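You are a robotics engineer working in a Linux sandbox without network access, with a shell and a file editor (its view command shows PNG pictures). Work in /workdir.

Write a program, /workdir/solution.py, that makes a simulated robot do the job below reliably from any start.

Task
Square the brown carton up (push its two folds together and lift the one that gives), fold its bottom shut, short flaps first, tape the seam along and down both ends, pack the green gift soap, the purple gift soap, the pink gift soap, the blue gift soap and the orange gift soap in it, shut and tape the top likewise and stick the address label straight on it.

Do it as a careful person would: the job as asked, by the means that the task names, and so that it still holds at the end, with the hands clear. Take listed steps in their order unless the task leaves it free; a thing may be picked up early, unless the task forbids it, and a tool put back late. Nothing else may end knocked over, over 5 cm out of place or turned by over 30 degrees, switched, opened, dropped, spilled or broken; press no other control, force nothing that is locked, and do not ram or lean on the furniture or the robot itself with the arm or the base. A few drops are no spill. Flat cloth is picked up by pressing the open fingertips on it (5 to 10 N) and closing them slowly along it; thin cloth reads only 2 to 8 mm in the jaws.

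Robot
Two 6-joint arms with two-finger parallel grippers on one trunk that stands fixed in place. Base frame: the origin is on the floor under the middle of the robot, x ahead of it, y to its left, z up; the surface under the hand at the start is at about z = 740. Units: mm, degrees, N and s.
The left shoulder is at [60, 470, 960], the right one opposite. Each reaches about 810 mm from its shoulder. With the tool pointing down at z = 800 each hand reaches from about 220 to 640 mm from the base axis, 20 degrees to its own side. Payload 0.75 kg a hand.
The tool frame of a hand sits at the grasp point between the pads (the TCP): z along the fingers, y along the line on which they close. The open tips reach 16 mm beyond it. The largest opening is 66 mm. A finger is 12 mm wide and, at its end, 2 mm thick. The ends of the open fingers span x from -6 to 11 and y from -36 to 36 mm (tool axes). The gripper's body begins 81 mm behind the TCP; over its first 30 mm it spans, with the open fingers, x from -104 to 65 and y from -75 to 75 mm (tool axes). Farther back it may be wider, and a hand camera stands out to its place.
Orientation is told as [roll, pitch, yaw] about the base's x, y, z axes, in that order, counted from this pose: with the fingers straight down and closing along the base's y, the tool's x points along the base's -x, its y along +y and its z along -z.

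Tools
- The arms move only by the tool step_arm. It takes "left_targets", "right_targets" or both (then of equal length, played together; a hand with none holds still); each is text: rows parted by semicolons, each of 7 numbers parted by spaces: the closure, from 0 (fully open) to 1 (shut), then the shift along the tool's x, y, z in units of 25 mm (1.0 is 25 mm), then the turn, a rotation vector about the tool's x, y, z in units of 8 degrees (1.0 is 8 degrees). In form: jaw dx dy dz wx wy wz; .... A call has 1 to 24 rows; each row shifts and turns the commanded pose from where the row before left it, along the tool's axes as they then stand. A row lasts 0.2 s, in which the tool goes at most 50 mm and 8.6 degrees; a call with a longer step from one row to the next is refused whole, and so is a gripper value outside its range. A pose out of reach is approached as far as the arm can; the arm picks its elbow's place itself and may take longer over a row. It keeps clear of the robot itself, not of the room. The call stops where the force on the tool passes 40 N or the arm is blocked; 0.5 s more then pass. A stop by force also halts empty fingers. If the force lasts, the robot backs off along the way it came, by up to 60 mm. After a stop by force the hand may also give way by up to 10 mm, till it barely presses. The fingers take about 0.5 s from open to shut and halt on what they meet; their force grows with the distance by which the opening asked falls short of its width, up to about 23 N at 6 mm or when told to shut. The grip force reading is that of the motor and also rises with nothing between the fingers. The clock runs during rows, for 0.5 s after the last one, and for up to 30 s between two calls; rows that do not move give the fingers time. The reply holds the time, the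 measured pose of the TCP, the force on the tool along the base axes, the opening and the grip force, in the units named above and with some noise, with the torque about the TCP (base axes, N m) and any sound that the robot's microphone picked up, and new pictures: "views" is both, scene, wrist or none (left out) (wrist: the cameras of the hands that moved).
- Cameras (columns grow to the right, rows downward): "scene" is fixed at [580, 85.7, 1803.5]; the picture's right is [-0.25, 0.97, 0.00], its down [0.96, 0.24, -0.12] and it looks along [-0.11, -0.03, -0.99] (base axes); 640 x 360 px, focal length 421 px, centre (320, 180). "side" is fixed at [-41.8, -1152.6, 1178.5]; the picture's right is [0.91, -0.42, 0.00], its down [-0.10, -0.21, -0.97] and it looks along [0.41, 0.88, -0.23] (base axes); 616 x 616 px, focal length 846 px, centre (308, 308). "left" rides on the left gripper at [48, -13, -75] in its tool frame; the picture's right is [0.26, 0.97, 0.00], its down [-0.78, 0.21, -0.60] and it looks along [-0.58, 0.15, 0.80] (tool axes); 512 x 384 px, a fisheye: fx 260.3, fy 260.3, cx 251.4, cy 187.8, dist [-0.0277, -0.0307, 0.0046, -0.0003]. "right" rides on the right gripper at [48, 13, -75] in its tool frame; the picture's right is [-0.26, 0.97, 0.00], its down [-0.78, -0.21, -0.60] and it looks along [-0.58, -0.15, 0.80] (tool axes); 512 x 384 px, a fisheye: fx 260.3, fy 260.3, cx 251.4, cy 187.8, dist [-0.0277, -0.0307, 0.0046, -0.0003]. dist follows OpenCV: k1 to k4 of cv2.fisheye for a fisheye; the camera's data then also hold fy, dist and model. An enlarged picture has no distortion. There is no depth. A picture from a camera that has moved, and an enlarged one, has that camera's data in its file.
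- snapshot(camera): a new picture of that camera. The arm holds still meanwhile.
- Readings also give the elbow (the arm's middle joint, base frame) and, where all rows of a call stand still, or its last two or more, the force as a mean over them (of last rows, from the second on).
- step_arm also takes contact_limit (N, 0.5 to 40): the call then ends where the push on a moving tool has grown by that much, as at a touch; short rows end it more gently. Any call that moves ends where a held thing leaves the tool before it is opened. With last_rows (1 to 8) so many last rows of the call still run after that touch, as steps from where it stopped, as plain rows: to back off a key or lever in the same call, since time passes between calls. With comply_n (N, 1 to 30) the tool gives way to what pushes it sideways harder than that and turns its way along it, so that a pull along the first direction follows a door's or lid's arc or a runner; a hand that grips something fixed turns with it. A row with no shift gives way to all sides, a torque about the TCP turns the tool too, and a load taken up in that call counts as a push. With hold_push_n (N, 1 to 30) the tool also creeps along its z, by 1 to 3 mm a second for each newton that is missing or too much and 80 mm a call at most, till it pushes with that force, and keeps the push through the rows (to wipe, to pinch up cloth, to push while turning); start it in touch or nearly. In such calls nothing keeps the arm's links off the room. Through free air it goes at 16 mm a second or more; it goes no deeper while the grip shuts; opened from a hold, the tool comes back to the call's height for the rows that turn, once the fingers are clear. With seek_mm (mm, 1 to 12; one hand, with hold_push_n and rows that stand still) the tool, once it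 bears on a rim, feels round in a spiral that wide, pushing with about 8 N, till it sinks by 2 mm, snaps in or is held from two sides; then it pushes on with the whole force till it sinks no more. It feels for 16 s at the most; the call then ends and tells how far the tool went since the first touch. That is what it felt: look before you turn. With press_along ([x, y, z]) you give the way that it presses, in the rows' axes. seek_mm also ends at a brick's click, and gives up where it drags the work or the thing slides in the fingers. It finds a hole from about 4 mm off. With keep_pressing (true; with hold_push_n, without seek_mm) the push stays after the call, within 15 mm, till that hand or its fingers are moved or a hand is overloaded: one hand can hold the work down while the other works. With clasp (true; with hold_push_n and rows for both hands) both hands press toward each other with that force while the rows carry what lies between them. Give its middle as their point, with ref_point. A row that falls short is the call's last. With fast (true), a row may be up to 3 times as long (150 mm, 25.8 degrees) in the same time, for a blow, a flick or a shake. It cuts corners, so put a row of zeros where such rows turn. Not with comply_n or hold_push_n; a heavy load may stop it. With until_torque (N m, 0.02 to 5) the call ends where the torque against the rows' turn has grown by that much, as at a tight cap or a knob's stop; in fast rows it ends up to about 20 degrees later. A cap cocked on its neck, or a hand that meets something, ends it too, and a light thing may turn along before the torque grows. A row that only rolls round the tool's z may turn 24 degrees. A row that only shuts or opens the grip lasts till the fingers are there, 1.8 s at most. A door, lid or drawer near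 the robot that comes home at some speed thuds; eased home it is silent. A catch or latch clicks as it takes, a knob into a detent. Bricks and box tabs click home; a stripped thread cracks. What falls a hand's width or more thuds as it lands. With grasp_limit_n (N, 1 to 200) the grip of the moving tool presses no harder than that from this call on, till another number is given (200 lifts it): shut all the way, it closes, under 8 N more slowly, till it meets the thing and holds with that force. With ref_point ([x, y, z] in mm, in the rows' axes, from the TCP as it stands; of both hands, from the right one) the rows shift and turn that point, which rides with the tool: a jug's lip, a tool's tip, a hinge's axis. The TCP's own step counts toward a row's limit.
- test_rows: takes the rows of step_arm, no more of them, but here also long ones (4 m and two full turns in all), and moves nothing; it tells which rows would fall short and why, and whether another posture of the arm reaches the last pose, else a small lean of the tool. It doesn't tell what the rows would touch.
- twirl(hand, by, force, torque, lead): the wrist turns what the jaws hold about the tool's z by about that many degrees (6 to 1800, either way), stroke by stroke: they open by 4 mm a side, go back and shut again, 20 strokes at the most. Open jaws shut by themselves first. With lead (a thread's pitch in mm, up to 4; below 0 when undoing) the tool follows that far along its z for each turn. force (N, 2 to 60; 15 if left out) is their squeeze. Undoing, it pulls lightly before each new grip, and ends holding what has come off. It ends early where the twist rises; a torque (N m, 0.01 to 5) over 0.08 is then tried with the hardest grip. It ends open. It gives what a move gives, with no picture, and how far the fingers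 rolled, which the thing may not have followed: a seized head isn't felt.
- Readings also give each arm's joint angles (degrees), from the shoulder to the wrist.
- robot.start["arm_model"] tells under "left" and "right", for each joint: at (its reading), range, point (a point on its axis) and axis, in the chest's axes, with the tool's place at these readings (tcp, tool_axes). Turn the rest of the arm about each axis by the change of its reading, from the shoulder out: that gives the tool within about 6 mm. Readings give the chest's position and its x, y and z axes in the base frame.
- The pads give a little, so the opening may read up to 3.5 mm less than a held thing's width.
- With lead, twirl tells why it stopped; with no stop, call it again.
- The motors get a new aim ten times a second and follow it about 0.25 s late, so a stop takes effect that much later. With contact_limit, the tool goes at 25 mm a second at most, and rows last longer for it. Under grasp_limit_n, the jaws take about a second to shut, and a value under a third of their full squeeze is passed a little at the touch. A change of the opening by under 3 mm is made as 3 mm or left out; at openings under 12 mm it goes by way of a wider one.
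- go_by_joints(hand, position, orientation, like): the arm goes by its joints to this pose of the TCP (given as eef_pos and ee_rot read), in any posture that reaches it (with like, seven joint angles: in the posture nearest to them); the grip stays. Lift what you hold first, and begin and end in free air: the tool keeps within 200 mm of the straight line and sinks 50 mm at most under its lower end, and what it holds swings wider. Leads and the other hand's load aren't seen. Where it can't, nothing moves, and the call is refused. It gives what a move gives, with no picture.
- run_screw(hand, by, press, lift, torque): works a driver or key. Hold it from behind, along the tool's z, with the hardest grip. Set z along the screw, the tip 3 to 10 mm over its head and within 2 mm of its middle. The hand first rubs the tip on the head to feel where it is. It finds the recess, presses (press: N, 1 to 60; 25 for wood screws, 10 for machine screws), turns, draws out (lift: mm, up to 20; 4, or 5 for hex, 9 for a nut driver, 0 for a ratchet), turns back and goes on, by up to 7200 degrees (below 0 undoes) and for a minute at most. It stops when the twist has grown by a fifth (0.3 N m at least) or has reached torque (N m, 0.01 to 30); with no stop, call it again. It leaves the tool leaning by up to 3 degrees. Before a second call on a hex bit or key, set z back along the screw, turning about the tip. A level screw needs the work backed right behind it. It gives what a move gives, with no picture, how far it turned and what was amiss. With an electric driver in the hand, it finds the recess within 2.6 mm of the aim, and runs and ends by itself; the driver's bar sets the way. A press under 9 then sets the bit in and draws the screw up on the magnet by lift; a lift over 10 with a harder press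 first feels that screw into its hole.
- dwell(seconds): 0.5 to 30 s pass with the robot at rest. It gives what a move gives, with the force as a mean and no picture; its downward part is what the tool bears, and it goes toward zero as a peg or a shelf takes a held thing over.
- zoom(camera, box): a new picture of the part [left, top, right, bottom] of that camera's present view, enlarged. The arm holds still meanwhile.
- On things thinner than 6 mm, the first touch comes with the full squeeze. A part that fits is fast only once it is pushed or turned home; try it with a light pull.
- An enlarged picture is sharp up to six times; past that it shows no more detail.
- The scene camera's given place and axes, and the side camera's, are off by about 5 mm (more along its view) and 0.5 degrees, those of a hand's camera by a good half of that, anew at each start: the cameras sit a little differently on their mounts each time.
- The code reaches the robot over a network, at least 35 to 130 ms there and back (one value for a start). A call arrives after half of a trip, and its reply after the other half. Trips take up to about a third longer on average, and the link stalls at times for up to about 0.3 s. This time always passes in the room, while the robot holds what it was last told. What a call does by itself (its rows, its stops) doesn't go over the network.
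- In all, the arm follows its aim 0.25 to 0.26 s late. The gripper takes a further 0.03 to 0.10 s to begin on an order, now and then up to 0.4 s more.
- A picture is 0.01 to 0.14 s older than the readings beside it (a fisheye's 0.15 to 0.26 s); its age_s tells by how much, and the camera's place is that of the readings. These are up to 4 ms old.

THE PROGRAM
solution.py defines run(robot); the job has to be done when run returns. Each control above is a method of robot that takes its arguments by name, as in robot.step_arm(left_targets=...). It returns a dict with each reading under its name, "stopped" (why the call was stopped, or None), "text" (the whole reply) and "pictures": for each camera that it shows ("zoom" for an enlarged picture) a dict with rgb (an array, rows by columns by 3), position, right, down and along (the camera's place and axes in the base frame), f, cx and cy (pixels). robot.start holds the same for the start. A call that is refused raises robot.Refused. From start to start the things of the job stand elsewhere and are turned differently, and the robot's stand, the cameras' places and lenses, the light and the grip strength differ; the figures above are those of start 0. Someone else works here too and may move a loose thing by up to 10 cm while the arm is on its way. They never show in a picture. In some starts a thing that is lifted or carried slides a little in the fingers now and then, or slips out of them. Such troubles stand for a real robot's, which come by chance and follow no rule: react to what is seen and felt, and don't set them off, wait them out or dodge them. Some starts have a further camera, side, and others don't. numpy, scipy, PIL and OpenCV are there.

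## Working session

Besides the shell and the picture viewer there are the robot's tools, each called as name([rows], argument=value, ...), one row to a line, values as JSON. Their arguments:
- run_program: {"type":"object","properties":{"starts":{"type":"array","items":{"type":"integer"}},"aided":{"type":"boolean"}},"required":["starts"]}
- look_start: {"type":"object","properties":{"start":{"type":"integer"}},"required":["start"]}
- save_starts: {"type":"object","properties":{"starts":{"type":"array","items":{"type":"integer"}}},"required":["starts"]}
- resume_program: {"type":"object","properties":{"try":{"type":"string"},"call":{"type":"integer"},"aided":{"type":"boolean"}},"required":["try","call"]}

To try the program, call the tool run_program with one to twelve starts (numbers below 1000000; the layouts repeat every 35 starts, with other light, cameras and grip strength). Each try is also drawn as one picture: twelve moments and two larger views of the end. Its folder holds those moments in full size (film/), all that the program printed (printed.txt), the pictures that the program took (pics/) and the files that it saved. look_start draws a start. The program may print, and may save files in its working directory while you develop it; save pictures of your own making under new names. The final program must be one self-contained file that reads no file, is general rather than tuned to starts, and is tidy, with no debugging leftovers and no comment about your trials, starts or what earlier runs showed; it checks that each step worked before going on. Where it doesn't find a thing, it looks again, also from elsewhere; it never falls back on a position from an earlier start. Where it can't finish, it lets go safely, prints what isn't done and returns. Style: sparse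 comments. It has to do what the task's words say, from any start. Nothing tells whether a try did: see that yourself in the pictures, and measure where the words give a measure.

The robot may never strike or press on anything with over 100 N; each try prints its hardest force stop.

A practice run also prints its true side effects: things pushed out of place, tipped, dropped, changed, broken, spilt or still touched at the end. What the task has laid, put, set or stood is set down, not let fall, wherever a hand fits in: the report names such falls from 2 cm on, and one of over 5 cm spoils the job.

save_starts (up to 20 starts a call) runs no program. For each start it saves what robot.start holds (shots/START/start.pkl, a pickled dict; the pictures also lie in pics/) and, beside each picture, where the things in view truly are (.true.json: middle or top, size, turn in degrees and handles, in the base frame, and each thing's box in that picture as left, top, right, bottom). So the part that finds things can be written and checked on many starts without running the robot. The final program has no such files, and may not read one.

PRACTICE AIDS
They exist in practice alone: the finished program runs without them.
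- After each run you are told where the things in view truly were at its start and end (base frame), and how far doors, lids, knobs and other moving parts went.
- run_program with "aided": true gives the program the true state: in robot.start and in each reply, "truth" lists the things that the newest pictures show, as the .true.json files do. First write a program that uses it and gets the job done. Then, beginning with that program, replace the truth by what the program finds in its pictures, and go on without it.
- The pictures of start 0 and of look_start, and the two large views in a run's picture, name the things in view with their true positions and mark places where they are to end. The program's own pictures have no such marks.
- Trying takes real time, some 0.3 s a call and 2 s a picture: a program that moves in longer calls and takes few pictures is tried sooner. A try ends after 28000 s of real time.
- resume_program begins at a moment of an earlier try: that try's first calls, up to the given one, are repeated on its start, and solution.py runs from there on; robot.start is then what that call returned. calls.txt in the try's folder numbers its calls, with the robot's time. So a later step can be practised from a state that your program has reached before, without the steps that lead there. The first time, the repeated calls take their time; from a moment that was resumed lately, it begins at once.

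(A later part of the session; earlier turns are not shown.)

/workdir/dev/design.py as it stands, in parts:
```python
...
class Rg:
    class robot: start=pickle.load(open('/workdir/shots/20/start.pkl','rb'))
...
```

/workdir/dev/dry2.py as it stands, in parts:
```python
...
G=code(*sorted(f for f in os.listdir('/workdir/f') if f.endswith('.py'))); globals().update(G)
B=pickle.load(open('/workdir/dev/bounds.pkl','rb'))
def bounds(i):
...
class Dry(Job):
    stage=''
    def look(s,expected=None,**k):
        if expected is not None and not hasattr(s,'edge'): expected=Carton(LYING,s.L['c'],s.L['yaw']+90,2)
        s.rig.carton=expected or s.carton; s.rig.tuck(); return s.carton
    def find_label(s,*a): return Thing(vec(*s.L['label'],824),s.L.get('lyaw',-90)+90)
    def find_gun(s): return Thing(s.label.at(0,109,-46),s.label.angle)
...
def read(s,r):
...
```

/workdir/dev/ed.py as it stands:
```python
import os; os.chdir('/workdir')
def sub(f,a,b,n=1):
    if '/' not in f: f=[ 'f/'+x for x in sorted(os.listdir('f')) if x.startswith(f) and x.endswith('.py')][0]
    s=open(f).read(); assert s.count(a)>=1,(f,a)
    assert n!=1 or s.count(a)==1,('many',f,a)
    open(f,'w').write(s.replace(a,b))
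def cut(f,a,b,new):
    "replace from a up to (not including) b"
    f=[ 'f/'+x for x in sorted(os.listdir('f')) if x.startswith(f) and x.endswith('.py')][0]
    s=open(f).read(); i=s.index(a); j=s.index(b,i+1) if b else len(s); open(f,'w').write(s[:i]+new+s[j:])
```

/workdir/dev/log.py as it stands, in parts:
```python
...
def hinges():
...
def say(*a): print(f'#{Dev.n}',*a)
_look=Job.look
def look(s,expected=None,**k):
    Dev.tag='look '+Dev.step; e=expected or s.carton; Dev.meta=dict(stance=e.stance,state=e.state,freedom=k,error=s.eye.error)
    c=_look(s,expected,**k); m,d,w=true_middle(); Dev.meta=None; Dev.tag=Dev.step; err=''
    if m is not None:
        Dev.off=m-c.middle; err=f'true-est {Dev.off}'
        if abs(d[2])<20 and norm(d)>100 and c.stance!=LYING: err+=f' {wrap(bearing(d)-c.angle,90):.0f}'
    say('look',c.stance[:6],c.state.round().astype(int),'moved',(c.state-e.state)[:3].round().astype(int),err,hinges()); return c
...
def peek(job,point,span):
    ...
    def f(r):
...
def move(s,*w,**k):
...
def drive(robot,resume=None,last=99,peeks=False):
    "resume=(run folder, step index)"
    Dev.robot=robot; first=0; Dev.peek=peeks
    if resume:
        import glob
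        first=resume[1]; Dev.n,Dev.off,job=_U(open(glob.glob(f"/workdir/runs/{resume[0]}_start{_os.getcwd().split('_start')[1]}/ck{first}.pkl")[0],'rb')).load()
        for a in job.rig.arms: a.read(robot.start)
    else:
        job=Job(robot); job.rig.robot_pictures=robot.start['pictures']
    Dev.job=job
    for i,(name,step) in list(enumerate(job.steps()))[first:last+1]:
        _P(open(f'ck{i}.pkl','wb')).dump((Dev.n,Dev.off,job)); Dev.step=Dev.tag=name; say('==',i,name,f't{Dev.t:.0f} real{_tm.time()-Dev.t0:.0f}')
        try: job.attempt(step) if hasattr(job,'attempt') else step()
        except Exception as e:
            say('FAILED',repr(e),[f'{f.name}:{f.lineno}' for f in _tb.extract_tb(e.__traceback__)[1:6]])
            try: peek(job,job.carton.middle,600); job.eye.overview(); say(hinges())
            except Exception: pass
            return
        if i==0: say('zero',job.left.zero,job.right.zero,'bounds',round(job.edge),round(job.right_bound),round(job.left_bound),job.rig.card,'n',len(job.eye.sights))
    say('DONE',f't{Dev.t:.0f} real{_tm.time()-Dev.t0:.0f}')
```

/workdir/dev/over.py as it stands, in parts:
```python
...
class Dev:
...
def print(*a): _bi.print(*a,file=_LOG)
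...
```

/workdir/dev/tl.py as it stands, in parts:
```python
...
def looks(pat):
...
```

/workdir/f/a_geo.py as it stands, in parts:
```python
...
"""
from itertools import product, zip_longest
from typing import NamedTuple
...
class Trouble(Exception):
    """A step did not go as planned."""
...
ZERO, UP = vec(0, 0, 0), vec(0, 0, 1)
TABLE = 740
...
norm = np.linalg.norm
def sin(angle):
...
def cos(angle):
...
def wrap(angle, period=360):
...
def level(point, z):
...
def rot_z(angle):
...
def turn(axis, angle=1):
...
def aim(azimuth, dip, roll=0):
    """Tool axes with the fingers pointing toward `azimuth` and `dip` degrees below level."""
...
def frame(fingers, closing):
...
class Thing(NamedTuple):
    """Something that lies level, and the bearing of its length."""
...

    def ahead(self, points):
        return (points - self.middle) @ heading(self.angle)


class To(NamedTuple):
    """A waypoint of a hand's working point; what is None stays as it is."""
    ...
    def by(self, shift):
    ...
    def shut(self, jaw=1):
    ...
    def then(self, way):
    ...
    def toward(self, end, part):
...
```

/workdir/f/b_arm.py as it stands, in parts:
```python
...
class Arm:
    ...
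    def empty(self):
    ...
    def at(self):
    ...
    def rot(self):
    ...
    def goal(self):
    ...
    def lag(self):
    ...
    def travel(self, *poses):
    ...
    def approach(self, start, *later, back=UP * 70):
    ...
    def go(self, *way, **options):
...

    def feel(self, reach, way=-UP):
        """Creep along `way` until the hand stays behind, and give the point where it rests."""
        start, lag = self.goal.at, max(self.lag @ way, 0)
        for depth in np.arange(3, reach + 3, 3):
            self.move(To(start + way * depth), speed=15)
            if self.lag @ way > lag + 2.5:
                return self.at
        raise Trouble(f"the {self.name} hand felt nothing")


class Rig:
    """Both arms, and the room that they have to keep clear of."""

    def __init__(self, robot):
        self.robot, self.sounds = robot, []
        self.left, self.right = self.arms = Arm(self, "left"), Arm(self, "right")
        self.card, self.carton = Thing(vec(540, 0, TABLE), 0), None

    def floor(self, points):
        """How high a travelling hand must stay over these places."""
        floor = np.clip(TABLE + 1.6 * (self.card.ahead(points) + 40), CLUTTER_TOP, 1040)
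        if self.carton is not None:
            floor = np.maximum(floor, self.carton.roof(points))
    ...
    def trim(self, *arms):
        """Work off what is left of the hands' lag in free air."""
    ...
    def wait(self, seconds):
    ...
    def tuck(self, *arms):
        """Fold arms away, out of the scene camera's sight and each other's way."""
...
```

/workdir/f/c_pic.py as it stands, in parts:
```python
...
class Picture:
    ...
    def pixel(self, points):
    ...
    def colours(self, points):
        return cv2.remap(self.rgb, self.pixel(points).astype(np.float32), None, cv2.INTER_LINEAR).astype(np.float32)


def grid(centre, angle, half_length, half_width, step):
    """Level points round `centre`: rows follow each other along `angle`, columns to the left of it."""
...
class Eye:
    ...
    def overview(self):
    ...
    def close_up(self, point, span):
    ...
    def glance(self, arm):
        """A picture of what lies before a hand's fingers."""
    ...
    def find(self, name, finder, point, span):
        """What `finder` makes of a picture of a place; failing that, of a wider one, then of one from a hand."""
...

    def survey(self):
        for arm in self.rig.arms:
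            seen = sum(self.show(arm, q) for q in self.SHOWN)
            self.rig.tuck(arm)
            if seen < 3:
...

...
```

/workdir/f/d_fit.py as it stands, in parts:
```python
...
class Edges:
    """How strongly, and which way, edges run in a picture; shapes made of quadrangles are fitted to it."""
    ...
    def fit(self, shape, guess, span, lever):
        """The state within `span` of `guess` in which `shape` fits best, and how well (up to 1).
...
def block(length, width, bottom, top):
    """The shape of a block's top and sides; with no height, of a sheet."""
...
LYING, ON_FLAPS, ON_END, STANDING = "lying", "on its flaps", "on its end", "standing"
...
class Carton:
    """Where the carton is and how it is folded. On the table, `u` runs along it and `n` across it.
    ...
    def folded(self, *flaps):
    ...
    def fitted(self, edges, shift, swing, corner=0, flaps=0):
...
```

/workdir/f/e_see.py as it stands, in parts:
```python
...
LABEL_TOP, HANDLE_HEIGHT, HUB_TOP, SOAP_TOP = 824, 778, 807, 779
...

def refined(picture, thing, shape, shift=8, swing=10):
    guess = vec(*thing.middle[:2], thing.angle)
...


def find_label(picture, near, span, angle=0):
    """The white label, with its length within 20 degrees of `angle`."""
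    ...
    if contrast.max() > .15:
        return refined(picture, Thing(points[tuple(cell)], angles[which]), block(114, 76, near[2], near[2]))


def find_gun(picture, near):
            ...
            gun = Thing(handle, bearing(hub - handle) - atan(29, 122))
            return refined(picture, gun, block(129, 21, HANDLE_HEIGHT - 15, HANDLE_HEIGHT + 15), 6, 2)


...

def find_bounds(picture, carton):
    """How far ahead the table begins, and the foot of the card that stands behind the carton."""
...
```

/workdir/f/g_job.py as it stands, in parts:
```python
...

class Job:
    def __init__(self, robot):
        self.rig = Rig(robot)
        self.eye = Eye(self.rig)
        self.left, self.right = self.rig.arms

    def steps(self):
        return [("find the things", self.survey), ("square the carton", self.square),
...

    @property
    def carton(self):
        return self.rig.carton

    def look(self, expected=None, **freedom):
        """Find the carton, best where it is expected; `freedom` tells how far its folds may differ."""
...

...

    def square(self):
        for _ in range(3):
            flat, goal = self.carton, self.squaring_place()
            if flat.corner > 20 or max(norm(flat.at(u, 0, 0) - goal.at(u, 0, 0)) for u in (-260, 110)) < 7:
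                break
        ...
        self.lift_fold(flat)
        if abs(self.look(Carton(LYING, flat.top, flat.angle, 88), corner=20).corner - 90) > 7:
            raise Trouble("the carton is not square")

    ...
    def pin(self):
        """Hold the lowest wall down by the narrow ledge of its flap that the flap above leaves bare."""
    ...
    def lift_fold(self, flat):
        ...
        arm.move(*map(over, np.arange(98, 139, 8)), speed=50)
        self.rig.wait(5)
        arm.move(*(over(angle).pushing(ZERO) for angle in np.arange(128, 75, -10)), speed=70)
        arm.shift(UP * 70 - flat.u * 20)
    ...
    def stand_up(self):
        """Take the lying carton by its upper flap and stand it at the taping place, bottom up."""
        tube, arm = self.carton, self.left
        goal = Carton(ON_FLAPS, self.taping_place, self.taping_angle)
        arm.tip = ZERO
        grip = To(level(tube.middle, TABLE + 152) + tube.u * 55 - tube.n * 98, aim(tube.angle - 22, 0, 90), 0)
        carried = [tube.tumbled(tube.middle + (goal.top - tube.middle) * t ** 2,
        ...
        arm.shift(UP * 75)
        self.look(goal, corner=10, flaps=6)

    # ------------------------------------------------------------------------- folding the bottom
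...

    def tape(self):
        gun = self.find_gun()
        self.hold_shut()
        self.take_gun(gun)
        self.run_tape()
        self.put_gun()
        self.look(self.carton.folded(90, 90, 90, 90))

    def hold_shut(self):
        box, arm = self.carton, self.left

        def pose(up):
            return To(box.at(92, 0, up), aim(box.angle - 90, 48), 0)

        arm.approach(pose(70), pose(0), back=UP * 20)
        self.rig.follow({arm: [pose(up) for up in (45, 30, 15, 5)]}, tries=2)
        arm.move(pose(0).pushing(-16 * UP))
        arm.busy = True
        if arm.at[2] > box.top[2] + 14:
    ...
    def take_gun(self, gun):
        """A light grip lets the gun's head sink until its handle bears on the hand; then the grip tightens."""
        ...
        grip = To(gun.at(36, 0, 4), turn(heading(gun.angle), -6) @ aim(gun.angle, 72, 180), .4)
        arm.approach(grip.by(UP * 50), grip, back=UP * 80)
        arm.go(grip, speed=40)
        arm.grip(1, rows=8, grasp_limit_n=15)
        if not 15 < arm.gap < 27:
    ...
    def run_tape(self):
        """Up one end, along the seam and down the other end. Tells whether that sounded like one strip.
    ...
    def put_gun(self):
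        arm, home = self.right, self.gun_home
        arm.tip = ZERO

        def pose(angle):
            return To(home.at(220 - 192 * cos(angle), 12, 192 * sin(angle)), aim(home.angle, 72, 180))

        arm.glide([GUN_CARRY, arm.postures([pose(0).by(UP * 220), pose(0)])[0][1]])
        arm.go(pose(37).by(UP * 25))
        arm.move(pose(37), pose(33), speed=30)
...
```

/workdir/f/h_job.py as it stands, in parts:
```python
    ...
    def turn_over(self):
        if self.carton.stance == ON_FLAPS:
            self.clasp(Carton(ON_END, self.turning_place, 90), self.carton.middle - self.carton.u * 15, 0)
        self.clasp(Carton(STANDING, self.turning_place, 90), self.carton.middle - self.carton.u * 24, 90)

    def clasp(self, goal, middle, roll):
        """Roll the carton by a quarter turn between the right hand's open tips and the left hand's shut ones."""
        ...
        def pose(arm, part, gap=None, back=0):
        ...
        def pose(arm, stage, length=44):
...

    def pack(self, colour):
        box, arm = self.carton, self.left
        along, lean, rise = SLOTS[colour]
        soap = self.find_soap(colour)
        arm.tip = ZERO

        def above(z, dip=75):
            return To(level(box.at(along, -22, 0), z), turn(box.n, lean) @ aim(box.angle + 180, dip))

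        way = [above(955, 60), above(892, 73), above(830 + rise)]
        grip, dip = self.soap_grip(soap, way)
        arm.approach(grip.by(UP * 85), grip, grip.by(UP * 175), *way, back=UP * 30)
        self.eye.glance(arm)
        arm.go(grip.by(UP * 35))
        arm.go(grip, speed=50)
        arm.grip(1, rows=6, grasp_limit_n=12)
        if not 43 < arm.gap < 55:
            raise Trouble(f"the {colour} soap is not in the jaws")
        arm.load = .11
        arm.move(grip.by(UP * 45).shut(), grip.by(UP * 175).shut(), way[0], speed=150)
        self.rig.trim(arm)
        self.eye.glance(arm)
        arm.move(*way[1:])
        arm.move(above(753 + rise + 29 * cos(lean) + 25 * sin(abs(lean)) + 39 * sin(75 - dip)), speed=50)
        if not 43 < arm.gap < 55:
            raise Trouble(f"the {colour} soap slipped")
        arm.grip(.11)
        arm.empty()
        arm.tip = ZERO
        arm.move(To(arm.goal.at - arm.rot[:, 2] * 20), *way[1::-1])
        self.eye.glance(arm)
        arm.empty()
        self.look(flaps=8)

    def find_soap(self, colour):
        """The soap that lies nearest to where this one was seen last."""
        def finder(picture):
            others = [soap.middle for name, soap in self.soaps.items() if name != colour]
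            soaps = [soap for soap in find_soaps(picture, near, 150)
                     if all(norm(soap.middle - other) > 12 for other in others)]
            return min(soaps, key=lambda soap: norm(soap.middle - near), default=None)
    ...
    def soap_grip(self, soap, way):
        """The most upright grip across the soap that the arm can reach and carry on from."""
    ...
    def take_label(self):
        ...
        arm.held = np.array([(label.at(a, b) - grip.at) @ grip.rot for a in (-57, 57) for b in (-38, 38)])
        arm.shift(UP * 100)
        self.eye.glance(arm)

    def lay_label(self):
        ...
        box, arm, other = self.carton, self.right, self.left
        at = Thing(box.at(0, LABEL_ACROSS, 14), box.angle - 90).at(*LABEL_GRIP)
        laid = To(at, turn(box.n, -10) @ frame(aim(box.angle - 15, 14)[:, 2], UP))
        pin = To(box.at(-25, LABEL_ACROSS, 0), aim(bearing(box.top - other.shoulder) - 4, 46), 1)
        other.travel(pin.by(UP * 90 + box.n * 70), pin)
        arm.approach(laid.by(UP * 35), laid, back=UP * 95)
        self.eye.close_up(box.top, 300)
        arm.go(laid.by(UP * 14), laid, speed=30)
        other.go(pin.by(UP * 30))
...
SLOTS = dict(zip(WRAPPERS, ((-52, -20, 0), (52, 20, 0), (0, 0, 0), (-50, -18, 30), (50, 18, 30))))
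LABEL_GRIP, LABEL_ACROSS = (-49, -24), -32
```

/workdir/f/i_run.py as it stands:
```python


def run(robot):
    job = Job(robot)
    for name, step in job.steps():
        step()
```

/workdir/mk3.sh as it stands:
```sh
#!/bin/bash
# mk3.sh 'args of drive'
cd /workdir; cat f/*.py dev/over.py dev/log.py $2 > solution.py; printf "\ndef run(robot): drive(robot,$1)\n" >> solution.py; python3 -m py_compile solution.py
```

View /workdir/v/a.png

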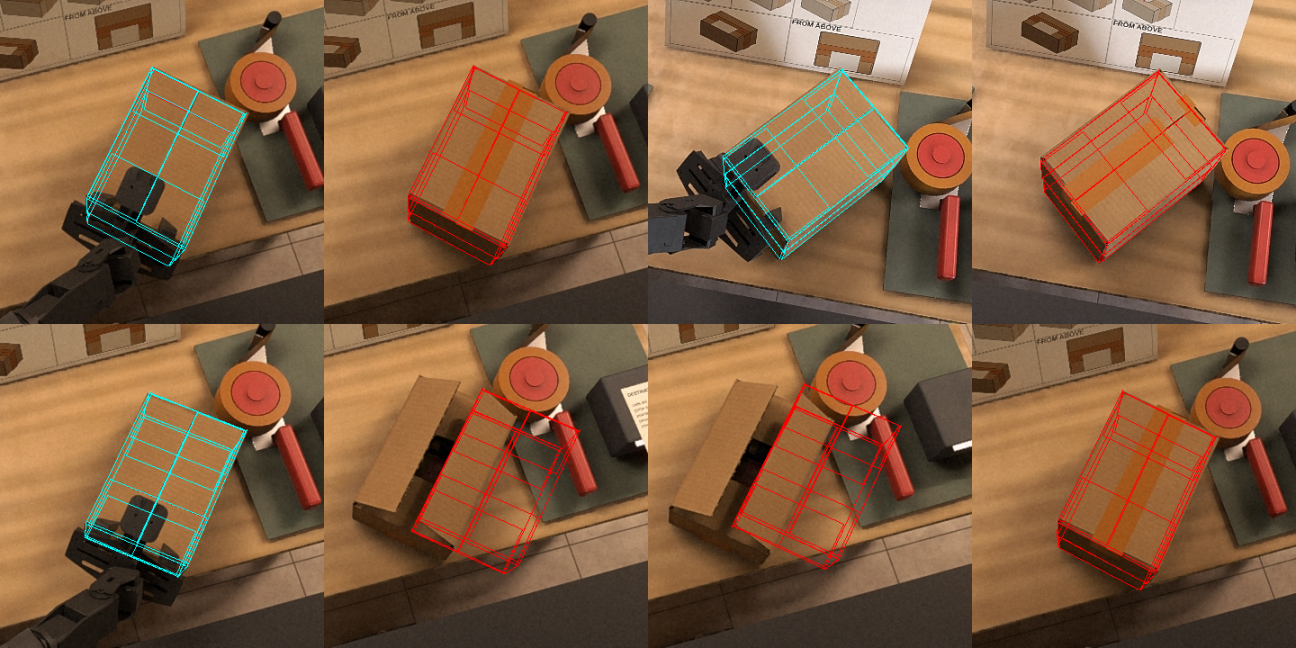

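```bash
cd /workdir && cat > /tmp/e1.py <<'E'
import sys; sys.path.insert(0,'/workdir/dev')
from ed import *
sub('a_','from itertools import','from contextlib import suppress\nfrom itertools import')
sub('c_','''        return cv2.remap(self.rgb, self.pixel(points).astype(np.float32), None, cv2.INTER_LINEAR).astype(np.float32)''',
'''        return cv2.remap(self.rgb, np.float32(self.pixel(points)), None, cv2.INTER_LINEAR,
                         borderMode=cv2.BORDER_REPLICATE).astype(np.float32)''')
sub('b_','''    def feel(self, reach, way=-UP):''','''    def lower(self, goal):
        """Go down in short moves, so that what is in the way is noticed before it is pressed hard."""
        start = self.goal
        for part in np.linspace(0, 1, int(norm(goal.at - start.at) / 8) + 2)[1:]:
            self.move(start.toward(start.then(goal), part), speed=25)
            if self.lag[2] < -4.5:
                raise Trouble(f"something is in the {self.name} hand's way")

    def feel(self, reach, way=-UP):''')
sub('b_','''        raise Trouble(f"the {self.name} hand felt nothing")
''','''        raise Trouble(f"the {self.name} hand felt nothing")

    def let_go(self):
        """Set down what is still held, and draw back."""
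        with suppress(Trouble):
            if self.load and self.gap > 1:
                self.feel(self.at[2] - TABLE)
        self.empty()
        self.busy = False
        with suppress(Trouble):
            if self.gap > 1:
                self.grip(max(.75 - self.gap / 66, 0), grasp_limit_n=200)
            if self.at[2] < 1000:
                self.shift(-40 * self.rot[:, 2], UP * 80)
''')
sub('e_','''def refined(''','''SOAP = block(77, 49, SOAP_TOP - 28, SOAP_TOP - 1)
HANDLE = block(129, 21, HANDLE_HEIGHT - 15, HANDLE_HEIGHT + 15)


def refined(''')
sub('e_','block(129, 21, HANDLE_HEIGHT - 15, HANDLE_HEIGHT + 15), 6, 2)','HANDLE, 6, 2)')
sub('e_','Thing(points[tuple(cell)], angles[which])\n        contrast[:, norm(points - soap.middle, axis=2) < 50] = 0\n        soaps.append(refined(picture, soap, block(77, 49, SOAP_TOP - 28, SOAP_TOP - 1)))','Thing(points[tuple(cell)], angles[which])\n        contrast[:, norm(points - soap.middle, axis=2) < 50] = 0\n        soaps.append(refined(picture, soap, SOAP))')
sub('e_','''def find_bounds(''','''def taped_part(picture, carton):
    """How much of the seam is covered by the tape, which is more orange than the card beside it."""
    red, _, blue = cv2.blur(picture.colours(grid(carton.top, carton.angle + 90, 100, 60, 2)), (3, 3)).transpose(2, 0, 1)
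    orange = np.log((red + 10) / (blue + 10))
    return np.mean(orange[:, 22:39].max(axis=1) > np.median(orange[:, np.r_[:13, -13:0]], axis=1) + .2)


def find_bounds(''')
sub('a_','''    def ahead(self, points):''','''    def carrying(self, pose, goal):
        """Where a pose gets to that rides along as the thing is moved to `goal`."""
        twist = rot_z(wrap(goal.angle - self.angle, 180))
        return pose._replace(at=goal.middle + twist @ (pose.at - self.middle), rot=twist @ pose.rot)

    def ahead(self, points):''')
cut('g_','    def look(','    def survey(','''    def attempt(self, step):
        """After trouble: let go, see how the carton has been left, and try again."""
        for failures in range(TRIES):
            try:
                if failures and self.carton:
                    self.look(*self.possible_states(), corner=12, flaps=28)
                return step()
            except Trouble:
                for arm in self.rig.arms:
                    arm.let_go()
                if failures == TRIES - 1:
                    raise

    def possible_states(self):
        box = self.carton
        if box.stance == LYING:
            return [box, *(Carton(LYING, box.top, box.angle, corner) for corner in (2, 25, 50, 75, 95)),
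                    Carton(ON_FLAPS, self.taping_place, self.taping_angle)]
        rolled = [Carton(stance, self.turning_place, 90) for stance in (ON_END, STANDING) if stance != box.stance]
        return [box, *rolled, *(box.folded(short, short, long, long) for short, long in (
            (0, 0), (45, -15), (90, 0), (85, 52), (90, 90)))]

    def look(self, *expected, **freedom):
        """Find the carton in one of the expected states; `freedom` tells how far its folds may differ."""
        def fits(edges):
            for guess in expected:
                for start, shift, swing in ((guess, 20, 10), (guess.fitted(edges, 130, 35)[0], 8, 4)):
                    carton, score = start.fitted(edges, shift, swing, **freedom)
                    yield score * np.interp(norm(carton.top - guess.top), (15, 45), (1, .82)), carton

        def finder(picture):
            score, carton = max(fits(Edges(picture, expected[0].middle)), key=lambda fit: fit[0])
            return carton if score > .2 else None

        expected = expected or [self.carton]
        self.rig.carton = self.carton or expected[0]
        self.rig.tuck()
        self.rig.carton = self.eye.find("the carton", finder, expected[0].middle, 480)
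        return self.carton

''')
sub('g_','''        self.rig.carton = self.carton or expected[0]
        self.rig.tuck()
        self.rig.carton = self.eye.find("the carton", finder, expected[0].middle, 480)
''','''        before, self.rig.carton = self.carton, expected[0]
        try:
            self.rig.tuck()
            before = self.eye.find("the carton", finder, expected[0].middle, 480)
        finally:
            self.rig.carton = before
''')
sub('g_','class Job:\n','TRIES = 4\n\n\nclass Job:\n')
sub('g_','''    def square(self):
        for _ in range(3):''','''    def square(self):
        if self.carton.corner > 72:
            return
        for _ in range(3):''')
sub('g_','''        if abs(self.look(Carton(LYING, flat.top, flat.angle, 88), corner=20).corner - 90) > 7:
            raise Trouble("the carton is not square")''','''        if self.look(Carton(LYING, flat.top, flat.angle, 88), flat, corner=20).corner < 72:
            raise Trouble("the carton is not square")''')
sub('g_','        self.rig.wait(5)\n        arm.move(*(over','        self.rig.wait(12)\n        arm.move(*(over')
sub('g_','''        tube, arm = self.carton, self.left
''','''        tube, arm = self.carton, self.left
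        if tube.stance != LYING:
            return
''')
sub('g_','''        self.look(goal, corner=10, flaps=6)
''','''        self.look(goal, corner=12, flaps=6)
''')
cut('g_','    def tape(self):','    def hold_shut(','''    def tape(self):
        """A strip that was heard to break, or that is seen to have a gap, gets a second one over it."""
        for _ in range(2):
            gun = self.find_gun()
            self.hold_shut()
            try:
                self.take_gun(gun)
                unbroken = self.run_tape()
            finally:
                self.put_gun()
            box = self.look(self.carton.folded(90, 90, 90, 90), self.carton.folded(85, 85, 52, 52))
            covered = taped_part(self.eye.close_up(box.top, 300), box) * (box.flaps.min() > 80)
            if unbroken and covered > .9:
                break
        if covered < .7:
            raise Trouble("the seam is not taped")

''')
sub('g_','''        arm.approach(grip.by(UP * 50), grip, back=UP * 80)
        arm.go(grip, speed=40)
''','''        arm.approach(grip.by(UP * 60), grip, back=UP * 70)
        seen = refined(self.eye.glance(arm), gun, HANDLE, 12, 3)
        if not seen:
            raise Trouble("the gun's handle is not under the hand")
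        grip, gun = gun.carrying(grip, seen), seen
        arm.go(grip.by(UP * 32), speed=50)
        arm.lower(grip)
        self.rig.trim(arm)
''')
sub('g_','''        arm, home = self.right, self.gun_home
        arm.tip = ZERO
''','''        arm, home = self.right, self.gun_home
        if not (arm.busy and 15 < arm.gap < 27):
            return
        if self.left.busy:
            arm.shift(UP * 170)
            self.left.let_go()
        arm.tip = ZERO
''')
sub('h_','''        if self.carton.stance == ON_FLAPS:
            self.clasp(Carton(ON_END, self.turning_place, 90), self.carton.middle - self.carton.u * 15, 0)
        self.clasp(Carton(STANDING, self.turning_place, 90), self.carton.middle - self.carton.u * 24, 90)
''','''        if self.carton.stance == ON_FLAPS:
            self.clasp(Carton(ON_END, self.turning_place, 90), self.carton.middle - self.carton.u * 15, 0)
        if self.carton.stance == ON_END:
            self.clasp(Carton(STANDING, self.turning_place, 90), self.carton.middle - self.carton.u * 24, 90)
''')
cut('h_','    def pack(','    def find_soap(','''    def pack(self, colour):
        box, arm = self.carton, self.left
        along, lean, rise = SLOTS[colour]

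        def above(z, dip=75):
            return To(level(box.at(along, -22, 0), z), turn(box.n, lean) @ aim(box.angle + 180, dip))

        way = [above(955, 60), above(892, 73), above(830 + rise)]
        grip, dip = self.take_soap(colour, way)
        try:
            arm.move(grip.by(UP * 45).shut(), grip.by(UP * 175).shut(), way[0], speed=150)
            self.rig.trim(arm)
            arm.move(*way[1:])
            arm.move(above(753 + rise + 29 * cos(lean) + 25 * sin(abs(lean)) + 39 * sin(75 - dip)), speed=50)
        except Trouble:
            if 43 < arm.gap < 55:
                arm.move(To(level(arm.at, 955)), grip.by(UP * 175).shut(), grip.by(UP * 30).shut())
            raise
        if not 43 < arm.gap < 55:
            raise Trouble(f"the {colour} soap slipped")
        arm.grip(.11)
        arm.load = 0
        arm.move(To(arm.goal.at - arm.rot[:, 2] * 20), *way[1::-1])
        arm.empty()
        del self.soaps[colour]
        self.look(flaps=8)

    def take_soap(self, colour, way):
        arm, soap = self.left, self.find_soap(colour)
        arm.tip = ZERO
        grip, dip = self.soap_grip(soap, way)
        arm.approach(grip.by(UP * 62), grip, grip.by(UP * 175), *way, back=UP * 53)
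        picture = self.eye.glance(arm)
        seen = refined(picture, soap, SOAP, 14, 12)
        if not seen:
            raise Trouble(f"the {colour} soap is not under the hand")
        grip = soap.carrying(grip, seen)
        arm.go(grip.by(UP * 24), speed=60)
        arm.lower(grip)
        arm.grip(1, rows=6, grasp_limit_n=12)
        if not 43 < arm.gap < 55:
            raise Trouble(f"the {colour} soap is not in the jaws")
        arm.load = .11
        return grip, dip

''')
sub('h_','''        arm.shift(UP * 100)
        self.eye.glance(arm)
''','''        arm.shift(UP * 100)
''')
sub('h_','''        at = Thing(box.at(0, LABEL_ACROSS, 14), box.angle - 90).at(*LABEL_GRIP)
        laid = To(at, turn(box.n, -10) @ frame(aim(box.angle - 15, 14)[:, 2], UP))
''','''        goal = Thing(box.at(0, LABEL_ACROSS, 14), box.angle - 90)
        laid = To(goal.at(*LABEL_GRIP), turn(box.n, -10) @ frame(aim(box.angle - 15, 14)[:, 2], UP))
''')
sub('h_','''        other.travel(pin.by(UP * 90 + box.n * 70), pin)
        arm.approach(laid.by(UP * 35), laid, back=UP * 95)
        self.eye.close_up(box.top, 300)
''','''        other.travel(pin.by(UP * 100 + box.n * 120), pin)
        arm.approach(laid.by(UP * 35), laid, back=UP * 95)
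        held = find_label(self.eye.close_up(box.top, 300), goal.at(0, 0, 35), 40, goal.angle)
        if not held:
            raise Trouble("the label is not in the jaws")
        laid = held.carrying(arm.pose(arm.q), goal)
''')
open('f/i_run.py','w').write('''

def run(robot):
    job = Job(robot)
    steps = job.steps()
    for index, (_, step) in enumerate(steps):
        try:
            job.attempt(step)
        except Trouble as trouble:
            with suppress(Trouble):
                job.rig.tuck()
            print(f"Stopped, as {trouble}. Not done:", "; ".join(name for name, _ in steps[index:]))
            return
    print("The carton is packed, taped and labelled.")
''')
E
python3 /tmp/e1.py && cat dev/dry2.py | head -80; cat dev/all.sh
```

```text
"kinematic dry run of the job over layouts: python3 dry2.py [-v] layouts..."
from ld import *
from lay import layout
from fake import Fake
import traceback,os
G=code(*sorted(f for f in os.listdir('/workdir/f') if f.endswith('.py'))); globals().update(G)
B=pickle.load(open('/workdir/dev/bounds.pkl','rb'))
def bounds(i):
    E,c,a=B[i]; lx=layout(i)['label'][0]
    if i in (9,16,17,21,34): E=min((208,258,308),key=lambda e:abs(lx-e-118)); c=(E+(355 if i==34 else 378),c[1],740)
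    return E,Thing(vec(*c),a)
G['SAG'][:]=0; G['STICTION'][:]=0; G['STICTION_LOADED'][:]=0; G['STIFFNESS'][:]*=1e3
class Dry(Job):
    stage=''
    def look(s,expected=None,**k):
        if expected is not None and not hasattr(s,'edge'): expected=Carton(LYING,s.L['c'],s.L['yaw']+90,2)
        s.rig.carton=expected or s.carton; s.rig.tuck(); return s.carton
    def find_label(s,*a): return Thing(vec(*s.L['label'],824),s.L.get('lyaw',-90)+90)
    def find_gun(s): return Thing(s.label.at(0,109,-46),s.label.angle)
    def find_soaps(s): return {k:Thing(vec(*c,779),y) for k,(c,y) in s.L['soaps'].items()}
Eye.survey=lambda s:None
def feel(s,reach,way=-UP): z=752 if s.side<0 else 741.5; s.move(To(level(s.at,z))); return s.at
Arm.feel=feel
_read=Arm.read
def read(s,r):
    _read(s,r); s.gap=getattr(s.rig,'gap',s.gap)
Arm.read=read
GAPS=dict(stand_up=3,take_gun=21,splay=3,drag=3,pack=49,take_label=.5)
def wrapstage(n):
    f=getattr(Job,n)
    def g(s,*a,**k):
        old=s.stage; s.stage=n; s.rig.gap=GAPS.get(n,getattr(s.rig,'gap',0)); r=f(s,*a,**k); s.stage=old; return r
    setattr(Dry,n,g)
ST='slide pin lift_fold stand_up fold_short_flaps fold_long_flaps hold_shut take_gun run_tape put_gun clasp splay pack drag hold_short_flaps fold_top take_label lay_label press_label'.split()
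for n in ST:
    if hasattr(Job,n): wrapstage(n)
if os.path.exists('/workdir/dev/dry_extra.py'): exec(open('/workdir/dev/dry_extra.py').read())
GUNPTS=ROLLER+np.array([(128+53*cos(a)-232.5,29+53*sin(a)+33,z) for a in range(0,360,30) for z in (-29,29)])@GUN_IN_HAND.T
V='-v' in sys.argv; ids=[int(a) for a in sys.argv[1:] if a[0]!='-'] or range(35)
for i in ids:
    r=Fake(i,G); j=Dry(r); j.L=layout(i); G['find_bounds']=lambda *a:bounds(i); W={}
    def watch(h,q):
        a=r.A[h]; p,R,(P,_)=a.forward(q); o=p+(np.vstack([HAND_OUTLINE,GUNPTS]) if j.stage=='run_tape' and h=='right' else HAND_OUTLINE)@R.T; w=W.setdefault((j.stage,h[0]),[0,999,999,999,999])
        if j.stage==os.environ.get('DRAW'): TRACE.append(o)
        low=o[o[:,2]<839]; w[0]=max(w[0],norm(P[3]-P[0])); w[1]=min(w[1],margin(q)); w[2]=min(w[2],abs(q[4]))
        w[3]=min(w[3],low[:,0].min()-185 if len(low) else 999); w[4]=min(w[4],((o[:,2]-740)*.72-j.rig.card.ahead(o)+999*((o[:,1]<getattr(j,'right_bound',0)+5)|(o[:,1]>getattr(j,'right_bound',0)+490))).min())
    r.watch=watch; r.both=lambda:hands_apart(r,j.stage); msg=''
    try:
        for step in STEPS: step(j) if callable(step) else getattr(j,step)()
    except Trouble as t: msg=f'FAIL {j.stage}: {t}'+(traceback.format_exc() if V else '')
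    bad=[f"{k[0][:12]}.{k[1]}:"+','.join(n+f'{v:.0f}' for n,v,b in zip(('w','m','s','deck','card'),w,(w[0]>564,w[1]<3,w[2]<6,w[3]<0,w[4]<5)) if b or V) for k,w in W.items() if V or w[0]>564 or w[1]<3 or w[2]<6 or w[3]<0 or w[4]<5]
    print(i,f't{r.t:.0f}',('\n  ' if V else ' ').join(bad),'|',*[f'{k[0][:9]}.{k[1]}{v:.0f}' for k,v in LEAN.items() if v>4],'| near',*[f'{k[:11]}{v:.0f}' for k,v in NEAR.items() if v<30],msg); '-w' in sys.argv and print(*[(k,v) for k,v in WHERE.items() if NEAR[k]<30],sep='\n'); LEAN.clear(); NEAR.clear()
    if TRACE:
        pic=Picture(r.start['pictures']['scene']); im=cv2.resize(pic.rgb,None,fx=2,fy=2); P=np.vstack(TRACE); TRACE.clear(); c=j.rig.card
        gap=(P[:,2]-740)*.72-c.ahead(P)
        for p in pic.pixel(P[gap<3]): cv2.circle(im,tuple((2*p).astype(int).tolist()),2,(255,0,0),-1)
        for p in pic.pixel(np.array([c.at(0,y) for y in range(-300,300,10)])): cv2.circle(im,tuple((2*p).astype(int).tolist()),1,(0,255,255),-1)
        m=(2*pic.pixel(c.at(-60,-100))).astype(int); im=im[max(m[1]-200,0):m[1]+200,max(m[0]-280,0):m[0]+280].copy(); cv2.putText(im,str(i),(4,16),0,.55,(255,255,0),2)
        globals().setdefault('IMS',[]).append(im); sheet(IMS,3)
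#!/bin/bash
cd /workdir/dev; export OMP_NUM_THREADS=1
python3 dry2.py $(seq 0 17) > /tmp/d1.txt 2>&1 & python3 dry2.py $(seq 18 34) > /tmp/d2.txt 2>&1; wait; cat /tmp/d1.txt /tmp/d2.txt | cut -c1-260
```

```bash
cd /workdir && cat > /tmp/e2.py <<'E'
import sys; sys.path.insert(0,'/workdir/dev')
from ed import *
sub('g_','''        before, self.rig.carton = self.carton, expected[0]
        try:
            self.rig.tuck()
            before = self.eye.find("the carton", finder, expected[0].middle, 480)
        finally:
            self.rig.carton = before
''','''        self.rig.carton = expected[0]
        self.rig.tuck()
        self.carton = self.rig.carton = self.eye.find("the carton", finder, expected[0].middle, 480)
''')
sub('g_','''    @property
    def carton(self):
        return self.rig.carton

''','')
sub('g_','''        self.left, self.right = self.rig.arms
''','''        self.left, self.right = self.rig.arms
        self.carton = None
''')
sub('dev/log.py','''def look(s,expected=None,**k):
    Dev.tag='look '+Dev.step; e=expected or s.carton;''','''def look(s,*expected,**k):
    Dev.tag='look '+Dev.step; e=expected[0] if expected else s.carton;''')
sub('dev/log.py','c=_look(s,expected,**k)','c=_look(s,*expected,**k)')
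sub('dev/log.py','''        for a in job.rig.arms: a.read(robot.start)
''','''        for a in job.rig.arms: a.read(robot.start)
        job.carton=job.rig.carton
''')
sub('dev/log.py','''        try: job.attempt(step) if hasattr(job,'attempt') else step()
''','''        def told():
            try: return step()
            except Trouble as e:
                say('TROUBLE',str(e)[:150],[f'{f.name}:{f.lineno}' for f in _tb.extract_tb(e.__traceback__)[1:5]],*[f'{a.name[0]}{a.at.round()} gap{a.gap}' for a in job.rig.arms])
                try: peek(job,job.carton.middle,600); job.eye.overview(); say(hinges())
                except Exception: pass
                raise
        try: job.attempt(told)
''')
open('dev/log.py','a').write('''

_refined=refined
def refined(picture,thing,shape,*a):
    r=_refined(picture,thing,shape,*a)
    if picture.place[2]<1300 and len(a)==2 and a[0]>10: say('glance',None if r is None else ((r.middle-thing.middle)[:2].round(),round(r.angle-thing.angle)))
    return r
_tp=taped_part
def taped_part(*a): r=_tp(*a); say('taped %.2f'%r); return r
_rt=Job.run_tape
def run_tape(s): r=_rt(s); say('unbroken',r); return r
Job.run_tape=run_tape
_fl=find_label
def find_label(picture,near,*a):
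    r=_fl(picture,near,*a); say('label',r and ((r.middle-near)[:2].round(),round(r.angle-(a[1] if len(a)>1 else 0),1))); return r
''')
sub('dev/dry2.py','''    def look(s,expected=None,**k):
''','''    def look(s,expected=None,*_,**k):
''')
sub('dev/dry2.py','s.rig.carton=expected or s.carton;','s.carton=s.rig.carton=expected or s.carton;')
sub('dev/dry2.py','''Eye.survey=lambda s:None
''','''Eye.survey=lambda s:None
G['refined']=lambda p,t,*a:t; G['taped_part']=lambda *a:1; G['find_label']=lambda p,near,span,angle:Thing(near,angle)
''')
E
python3 /tmp/e2.py; cat dev/dry_extra.py | head -40; cd dev; cat > t_tp.py <<'E'
from tl import *
for pat in ('107*','109*','110*'):
  for d,p,e,fr in looks(pat):
    if e.flaps.min()<80: continue
    c,s=e.fitted(Edges(p,e.middle),20,10)
    red,_,blue=cv2.blur(p.colours(grid(c.top,c.angle+90,100,60,2)),(3,3)).transpose(2,0,1); o=np.log((red+10)/(blue+10))
    x=o[:,22:39].max(axis=1)-np.median(o[:,np.r_[:13,-13:0]],axis=1); y=np.median(o[:,22:39],axis=1)-np.median(o[:,np.r_[:13,-13:0]],axis=1)
    print(d['name'],round(taped_part(p,c),2),(100*x[::8]).round().astype(int),(100*y[::8]).round().astype(int))
E
python3 t_tp.py
```

```text
STEPS=[lambda j:[s() for n,s in j.steps()]]
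Dry.find_soap=lambda s,c:s.soaps[c]
Dry.find_label=lambda s,near,span,angle=0:Thing(vec(*s.L['label'],824),s.L.get('lyaw',-90)+90) if angle==0 else Thing(near,angle)
Eye.glance=lambda *a:None
_eased=Arm.eased
def eased(s,p):
    q=_eased(s,p)
    if q is not p and sys._getframe(2).f_code.co_name=='track' and sys._getframe(3).f_code.co_name!='track' and 'postures' not in [sys._getframe(k).f_code.co_name for k in (3,4)]:
        k=(j.stage,s.name[0]); LEAN[k]=max(LEAN.get(k,0),norm(turn_between(p.rot,q.rot)))
    return q
Arm.eased=eased; LEAN={}
if '-q' in sys.argv:
    _play=Rig.play
    def play(s,paths,**k):
        if j.stage in os.environ.get('S','').split(): print(j.stage,*[f'{a.name[0]} {p[-1][0].round()}' for a,p in paths.items()],sys._getframe(2).f_lineno)
        _play(s,paths,**k)
    Rig.play=play
def _cloud():
    P=[]
    def box(x,y,z):
        g=np.array(np.meshgrid(*[np.linspace(a,b,max(2,int((b-a)/14)+1)) for a,b in (x,y,z)])).reshape(3,-1).T
        P.append(g[((g==[x[0],y[0],z[0]])|(g==[x[1],y[1],z[1]])).any(axis=1)])
    box((-28,28),(-75,75),(-98,-73)); box((45,65),(-25,25),(-90,-70)); box((-110,-60),(-25,25),(-138,-96)); box((-32,32),(-32,32),(-200,-98))
    return np.vstack(P)
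CLOUD=_cloud()
def hand_cloud(a,q,jaw):
    p,R,_=a.forward(q); g=33*(1-jaw)
    F=[(sx*x,sy*(g+y),z) for z,x,y in ((16,5,2),(5,9,8),(-5,12,13),(-20,17,19),(-35,22,25),(-50,30,25),(-70,30,25)) for sx in (-1,0,1) for sy in (-1,1)]
    return p+np.vstack([CLOUD,F])@R.T
NEAR={}
def hands_apart(r,stage):
    c=[hand_cloud(r.A[h],r.q[h],r.jaw[h]) for h in ('left','right')]
    if norm(c[0].mean(0)-c[1].mean(0))<400:
        from scipy.spatial.distance import cdist
        D=cdist(*c)
        if D.min()<NEAR.get(stage,999):
            NEAR[stage]=D.min(); ix=np.unravel_index(D.argmin(),D.shape); WHERE[stage]=[((c[k][ix[k]]-r.A[h].forward(r.q[h])[0])@r.A[h].forward(r.q[h])[1]).round() for k,h in enumerate(('left','right'))]+[sys._getframe(7).f_lineno]
WHERE={}
TRACE=[]
107:13:194 0.09 [  2   1   2   2   3   0   1  -5 -50 -43 -30  49  -9] [  0  -1   0   0   1  -1   0 -18 -55 -55 -48  -3 -13]
107:13:244 0.0 [ 1  5  4  4  5  4  4  4  6  5  5  8 -7] [ -6  -6  -6  -4  -1  -3  -7  -3  -1  -6  -3  -1 -11]
107:20:214 0.04 [ 1  3  2  3  3  4  2  2  1 -7 -7 -8 18] [  0  -1  -1   0  -1  -1  -1  -1   0 -56 -54 -54 -36]
107:20:262 1.0 [64 65 66 66 67 64 65 62 64 64 65 69 70] [61 61 60 63 62 62 62 61 62 62 62 66 66]
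107:30:195 0.23 [ 1  5  5  4  5  6  1  1  2  1 27 27 31] [-1  0 -1  0  0  0  0 -1  0  0 25 23 27]
107:30:243 0.85 [64  3  0 57 56 53 54 52 49 52 49 49 50] [53  0 -1 55 54 52 49 47 48 47 47 45 47]
107:5:200 0.05 [ 7  2  1  0  1  1  3  3  4  7  7  5 26] [  0  -1   0  -2  -1  -2   0  -1  -6 -33 -32 -39  18]
107:5:249 1.0 [49 50 49 50 55 56 57 59 64 65 65 67 69] [42 44 46 49 52 54 54 57 61 61 62 65 66]
109:20:289 0.55 [64 66 64 66  5  0  1  2  2  2 68 66 66] [60 61 61 63  1  0 -1  0  0 -1 62 64 62]
110:20:293 1.0 [69 65 65 64 64 66 66 68 66 64 66 64 66] [63 61 61 60 59 60 62 63 60 62 62 63 64]
```

```bash
cd /workdir && sed -i 's/axis=1) + .2)$/axis=1) + .25)/' f/e_see.py && sed -i 's/^GAPS=dict(stand_up=3,/GAPS=dict(take_soap=49,stand_up=3,/' dev/dry2.py && cd dev && python3 dry2.py 7 24 29 2>&1 | cut -c1-300 && cd .. && ./mk3.sh "" && echo ok
```

```text
7 t1136  | | near lift_fold16 fold_short_20 splay11 hold_short_23 fold_top25 lay_label11 
24 t1153 take_label.r:deck-17 | | near lift_fold15 fold_short_21 splay10 hold_short_23 fold_top25 lay_label11 
29 t1170 pin.l:deck-16 lift_fold.l:deck-20 take_label.r:deck-13 lay_label.r:deck-12 | | near lift_fold15 fold_short_26 splay10 hold_short_23 fold_top25 lay_label12 
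ok
```

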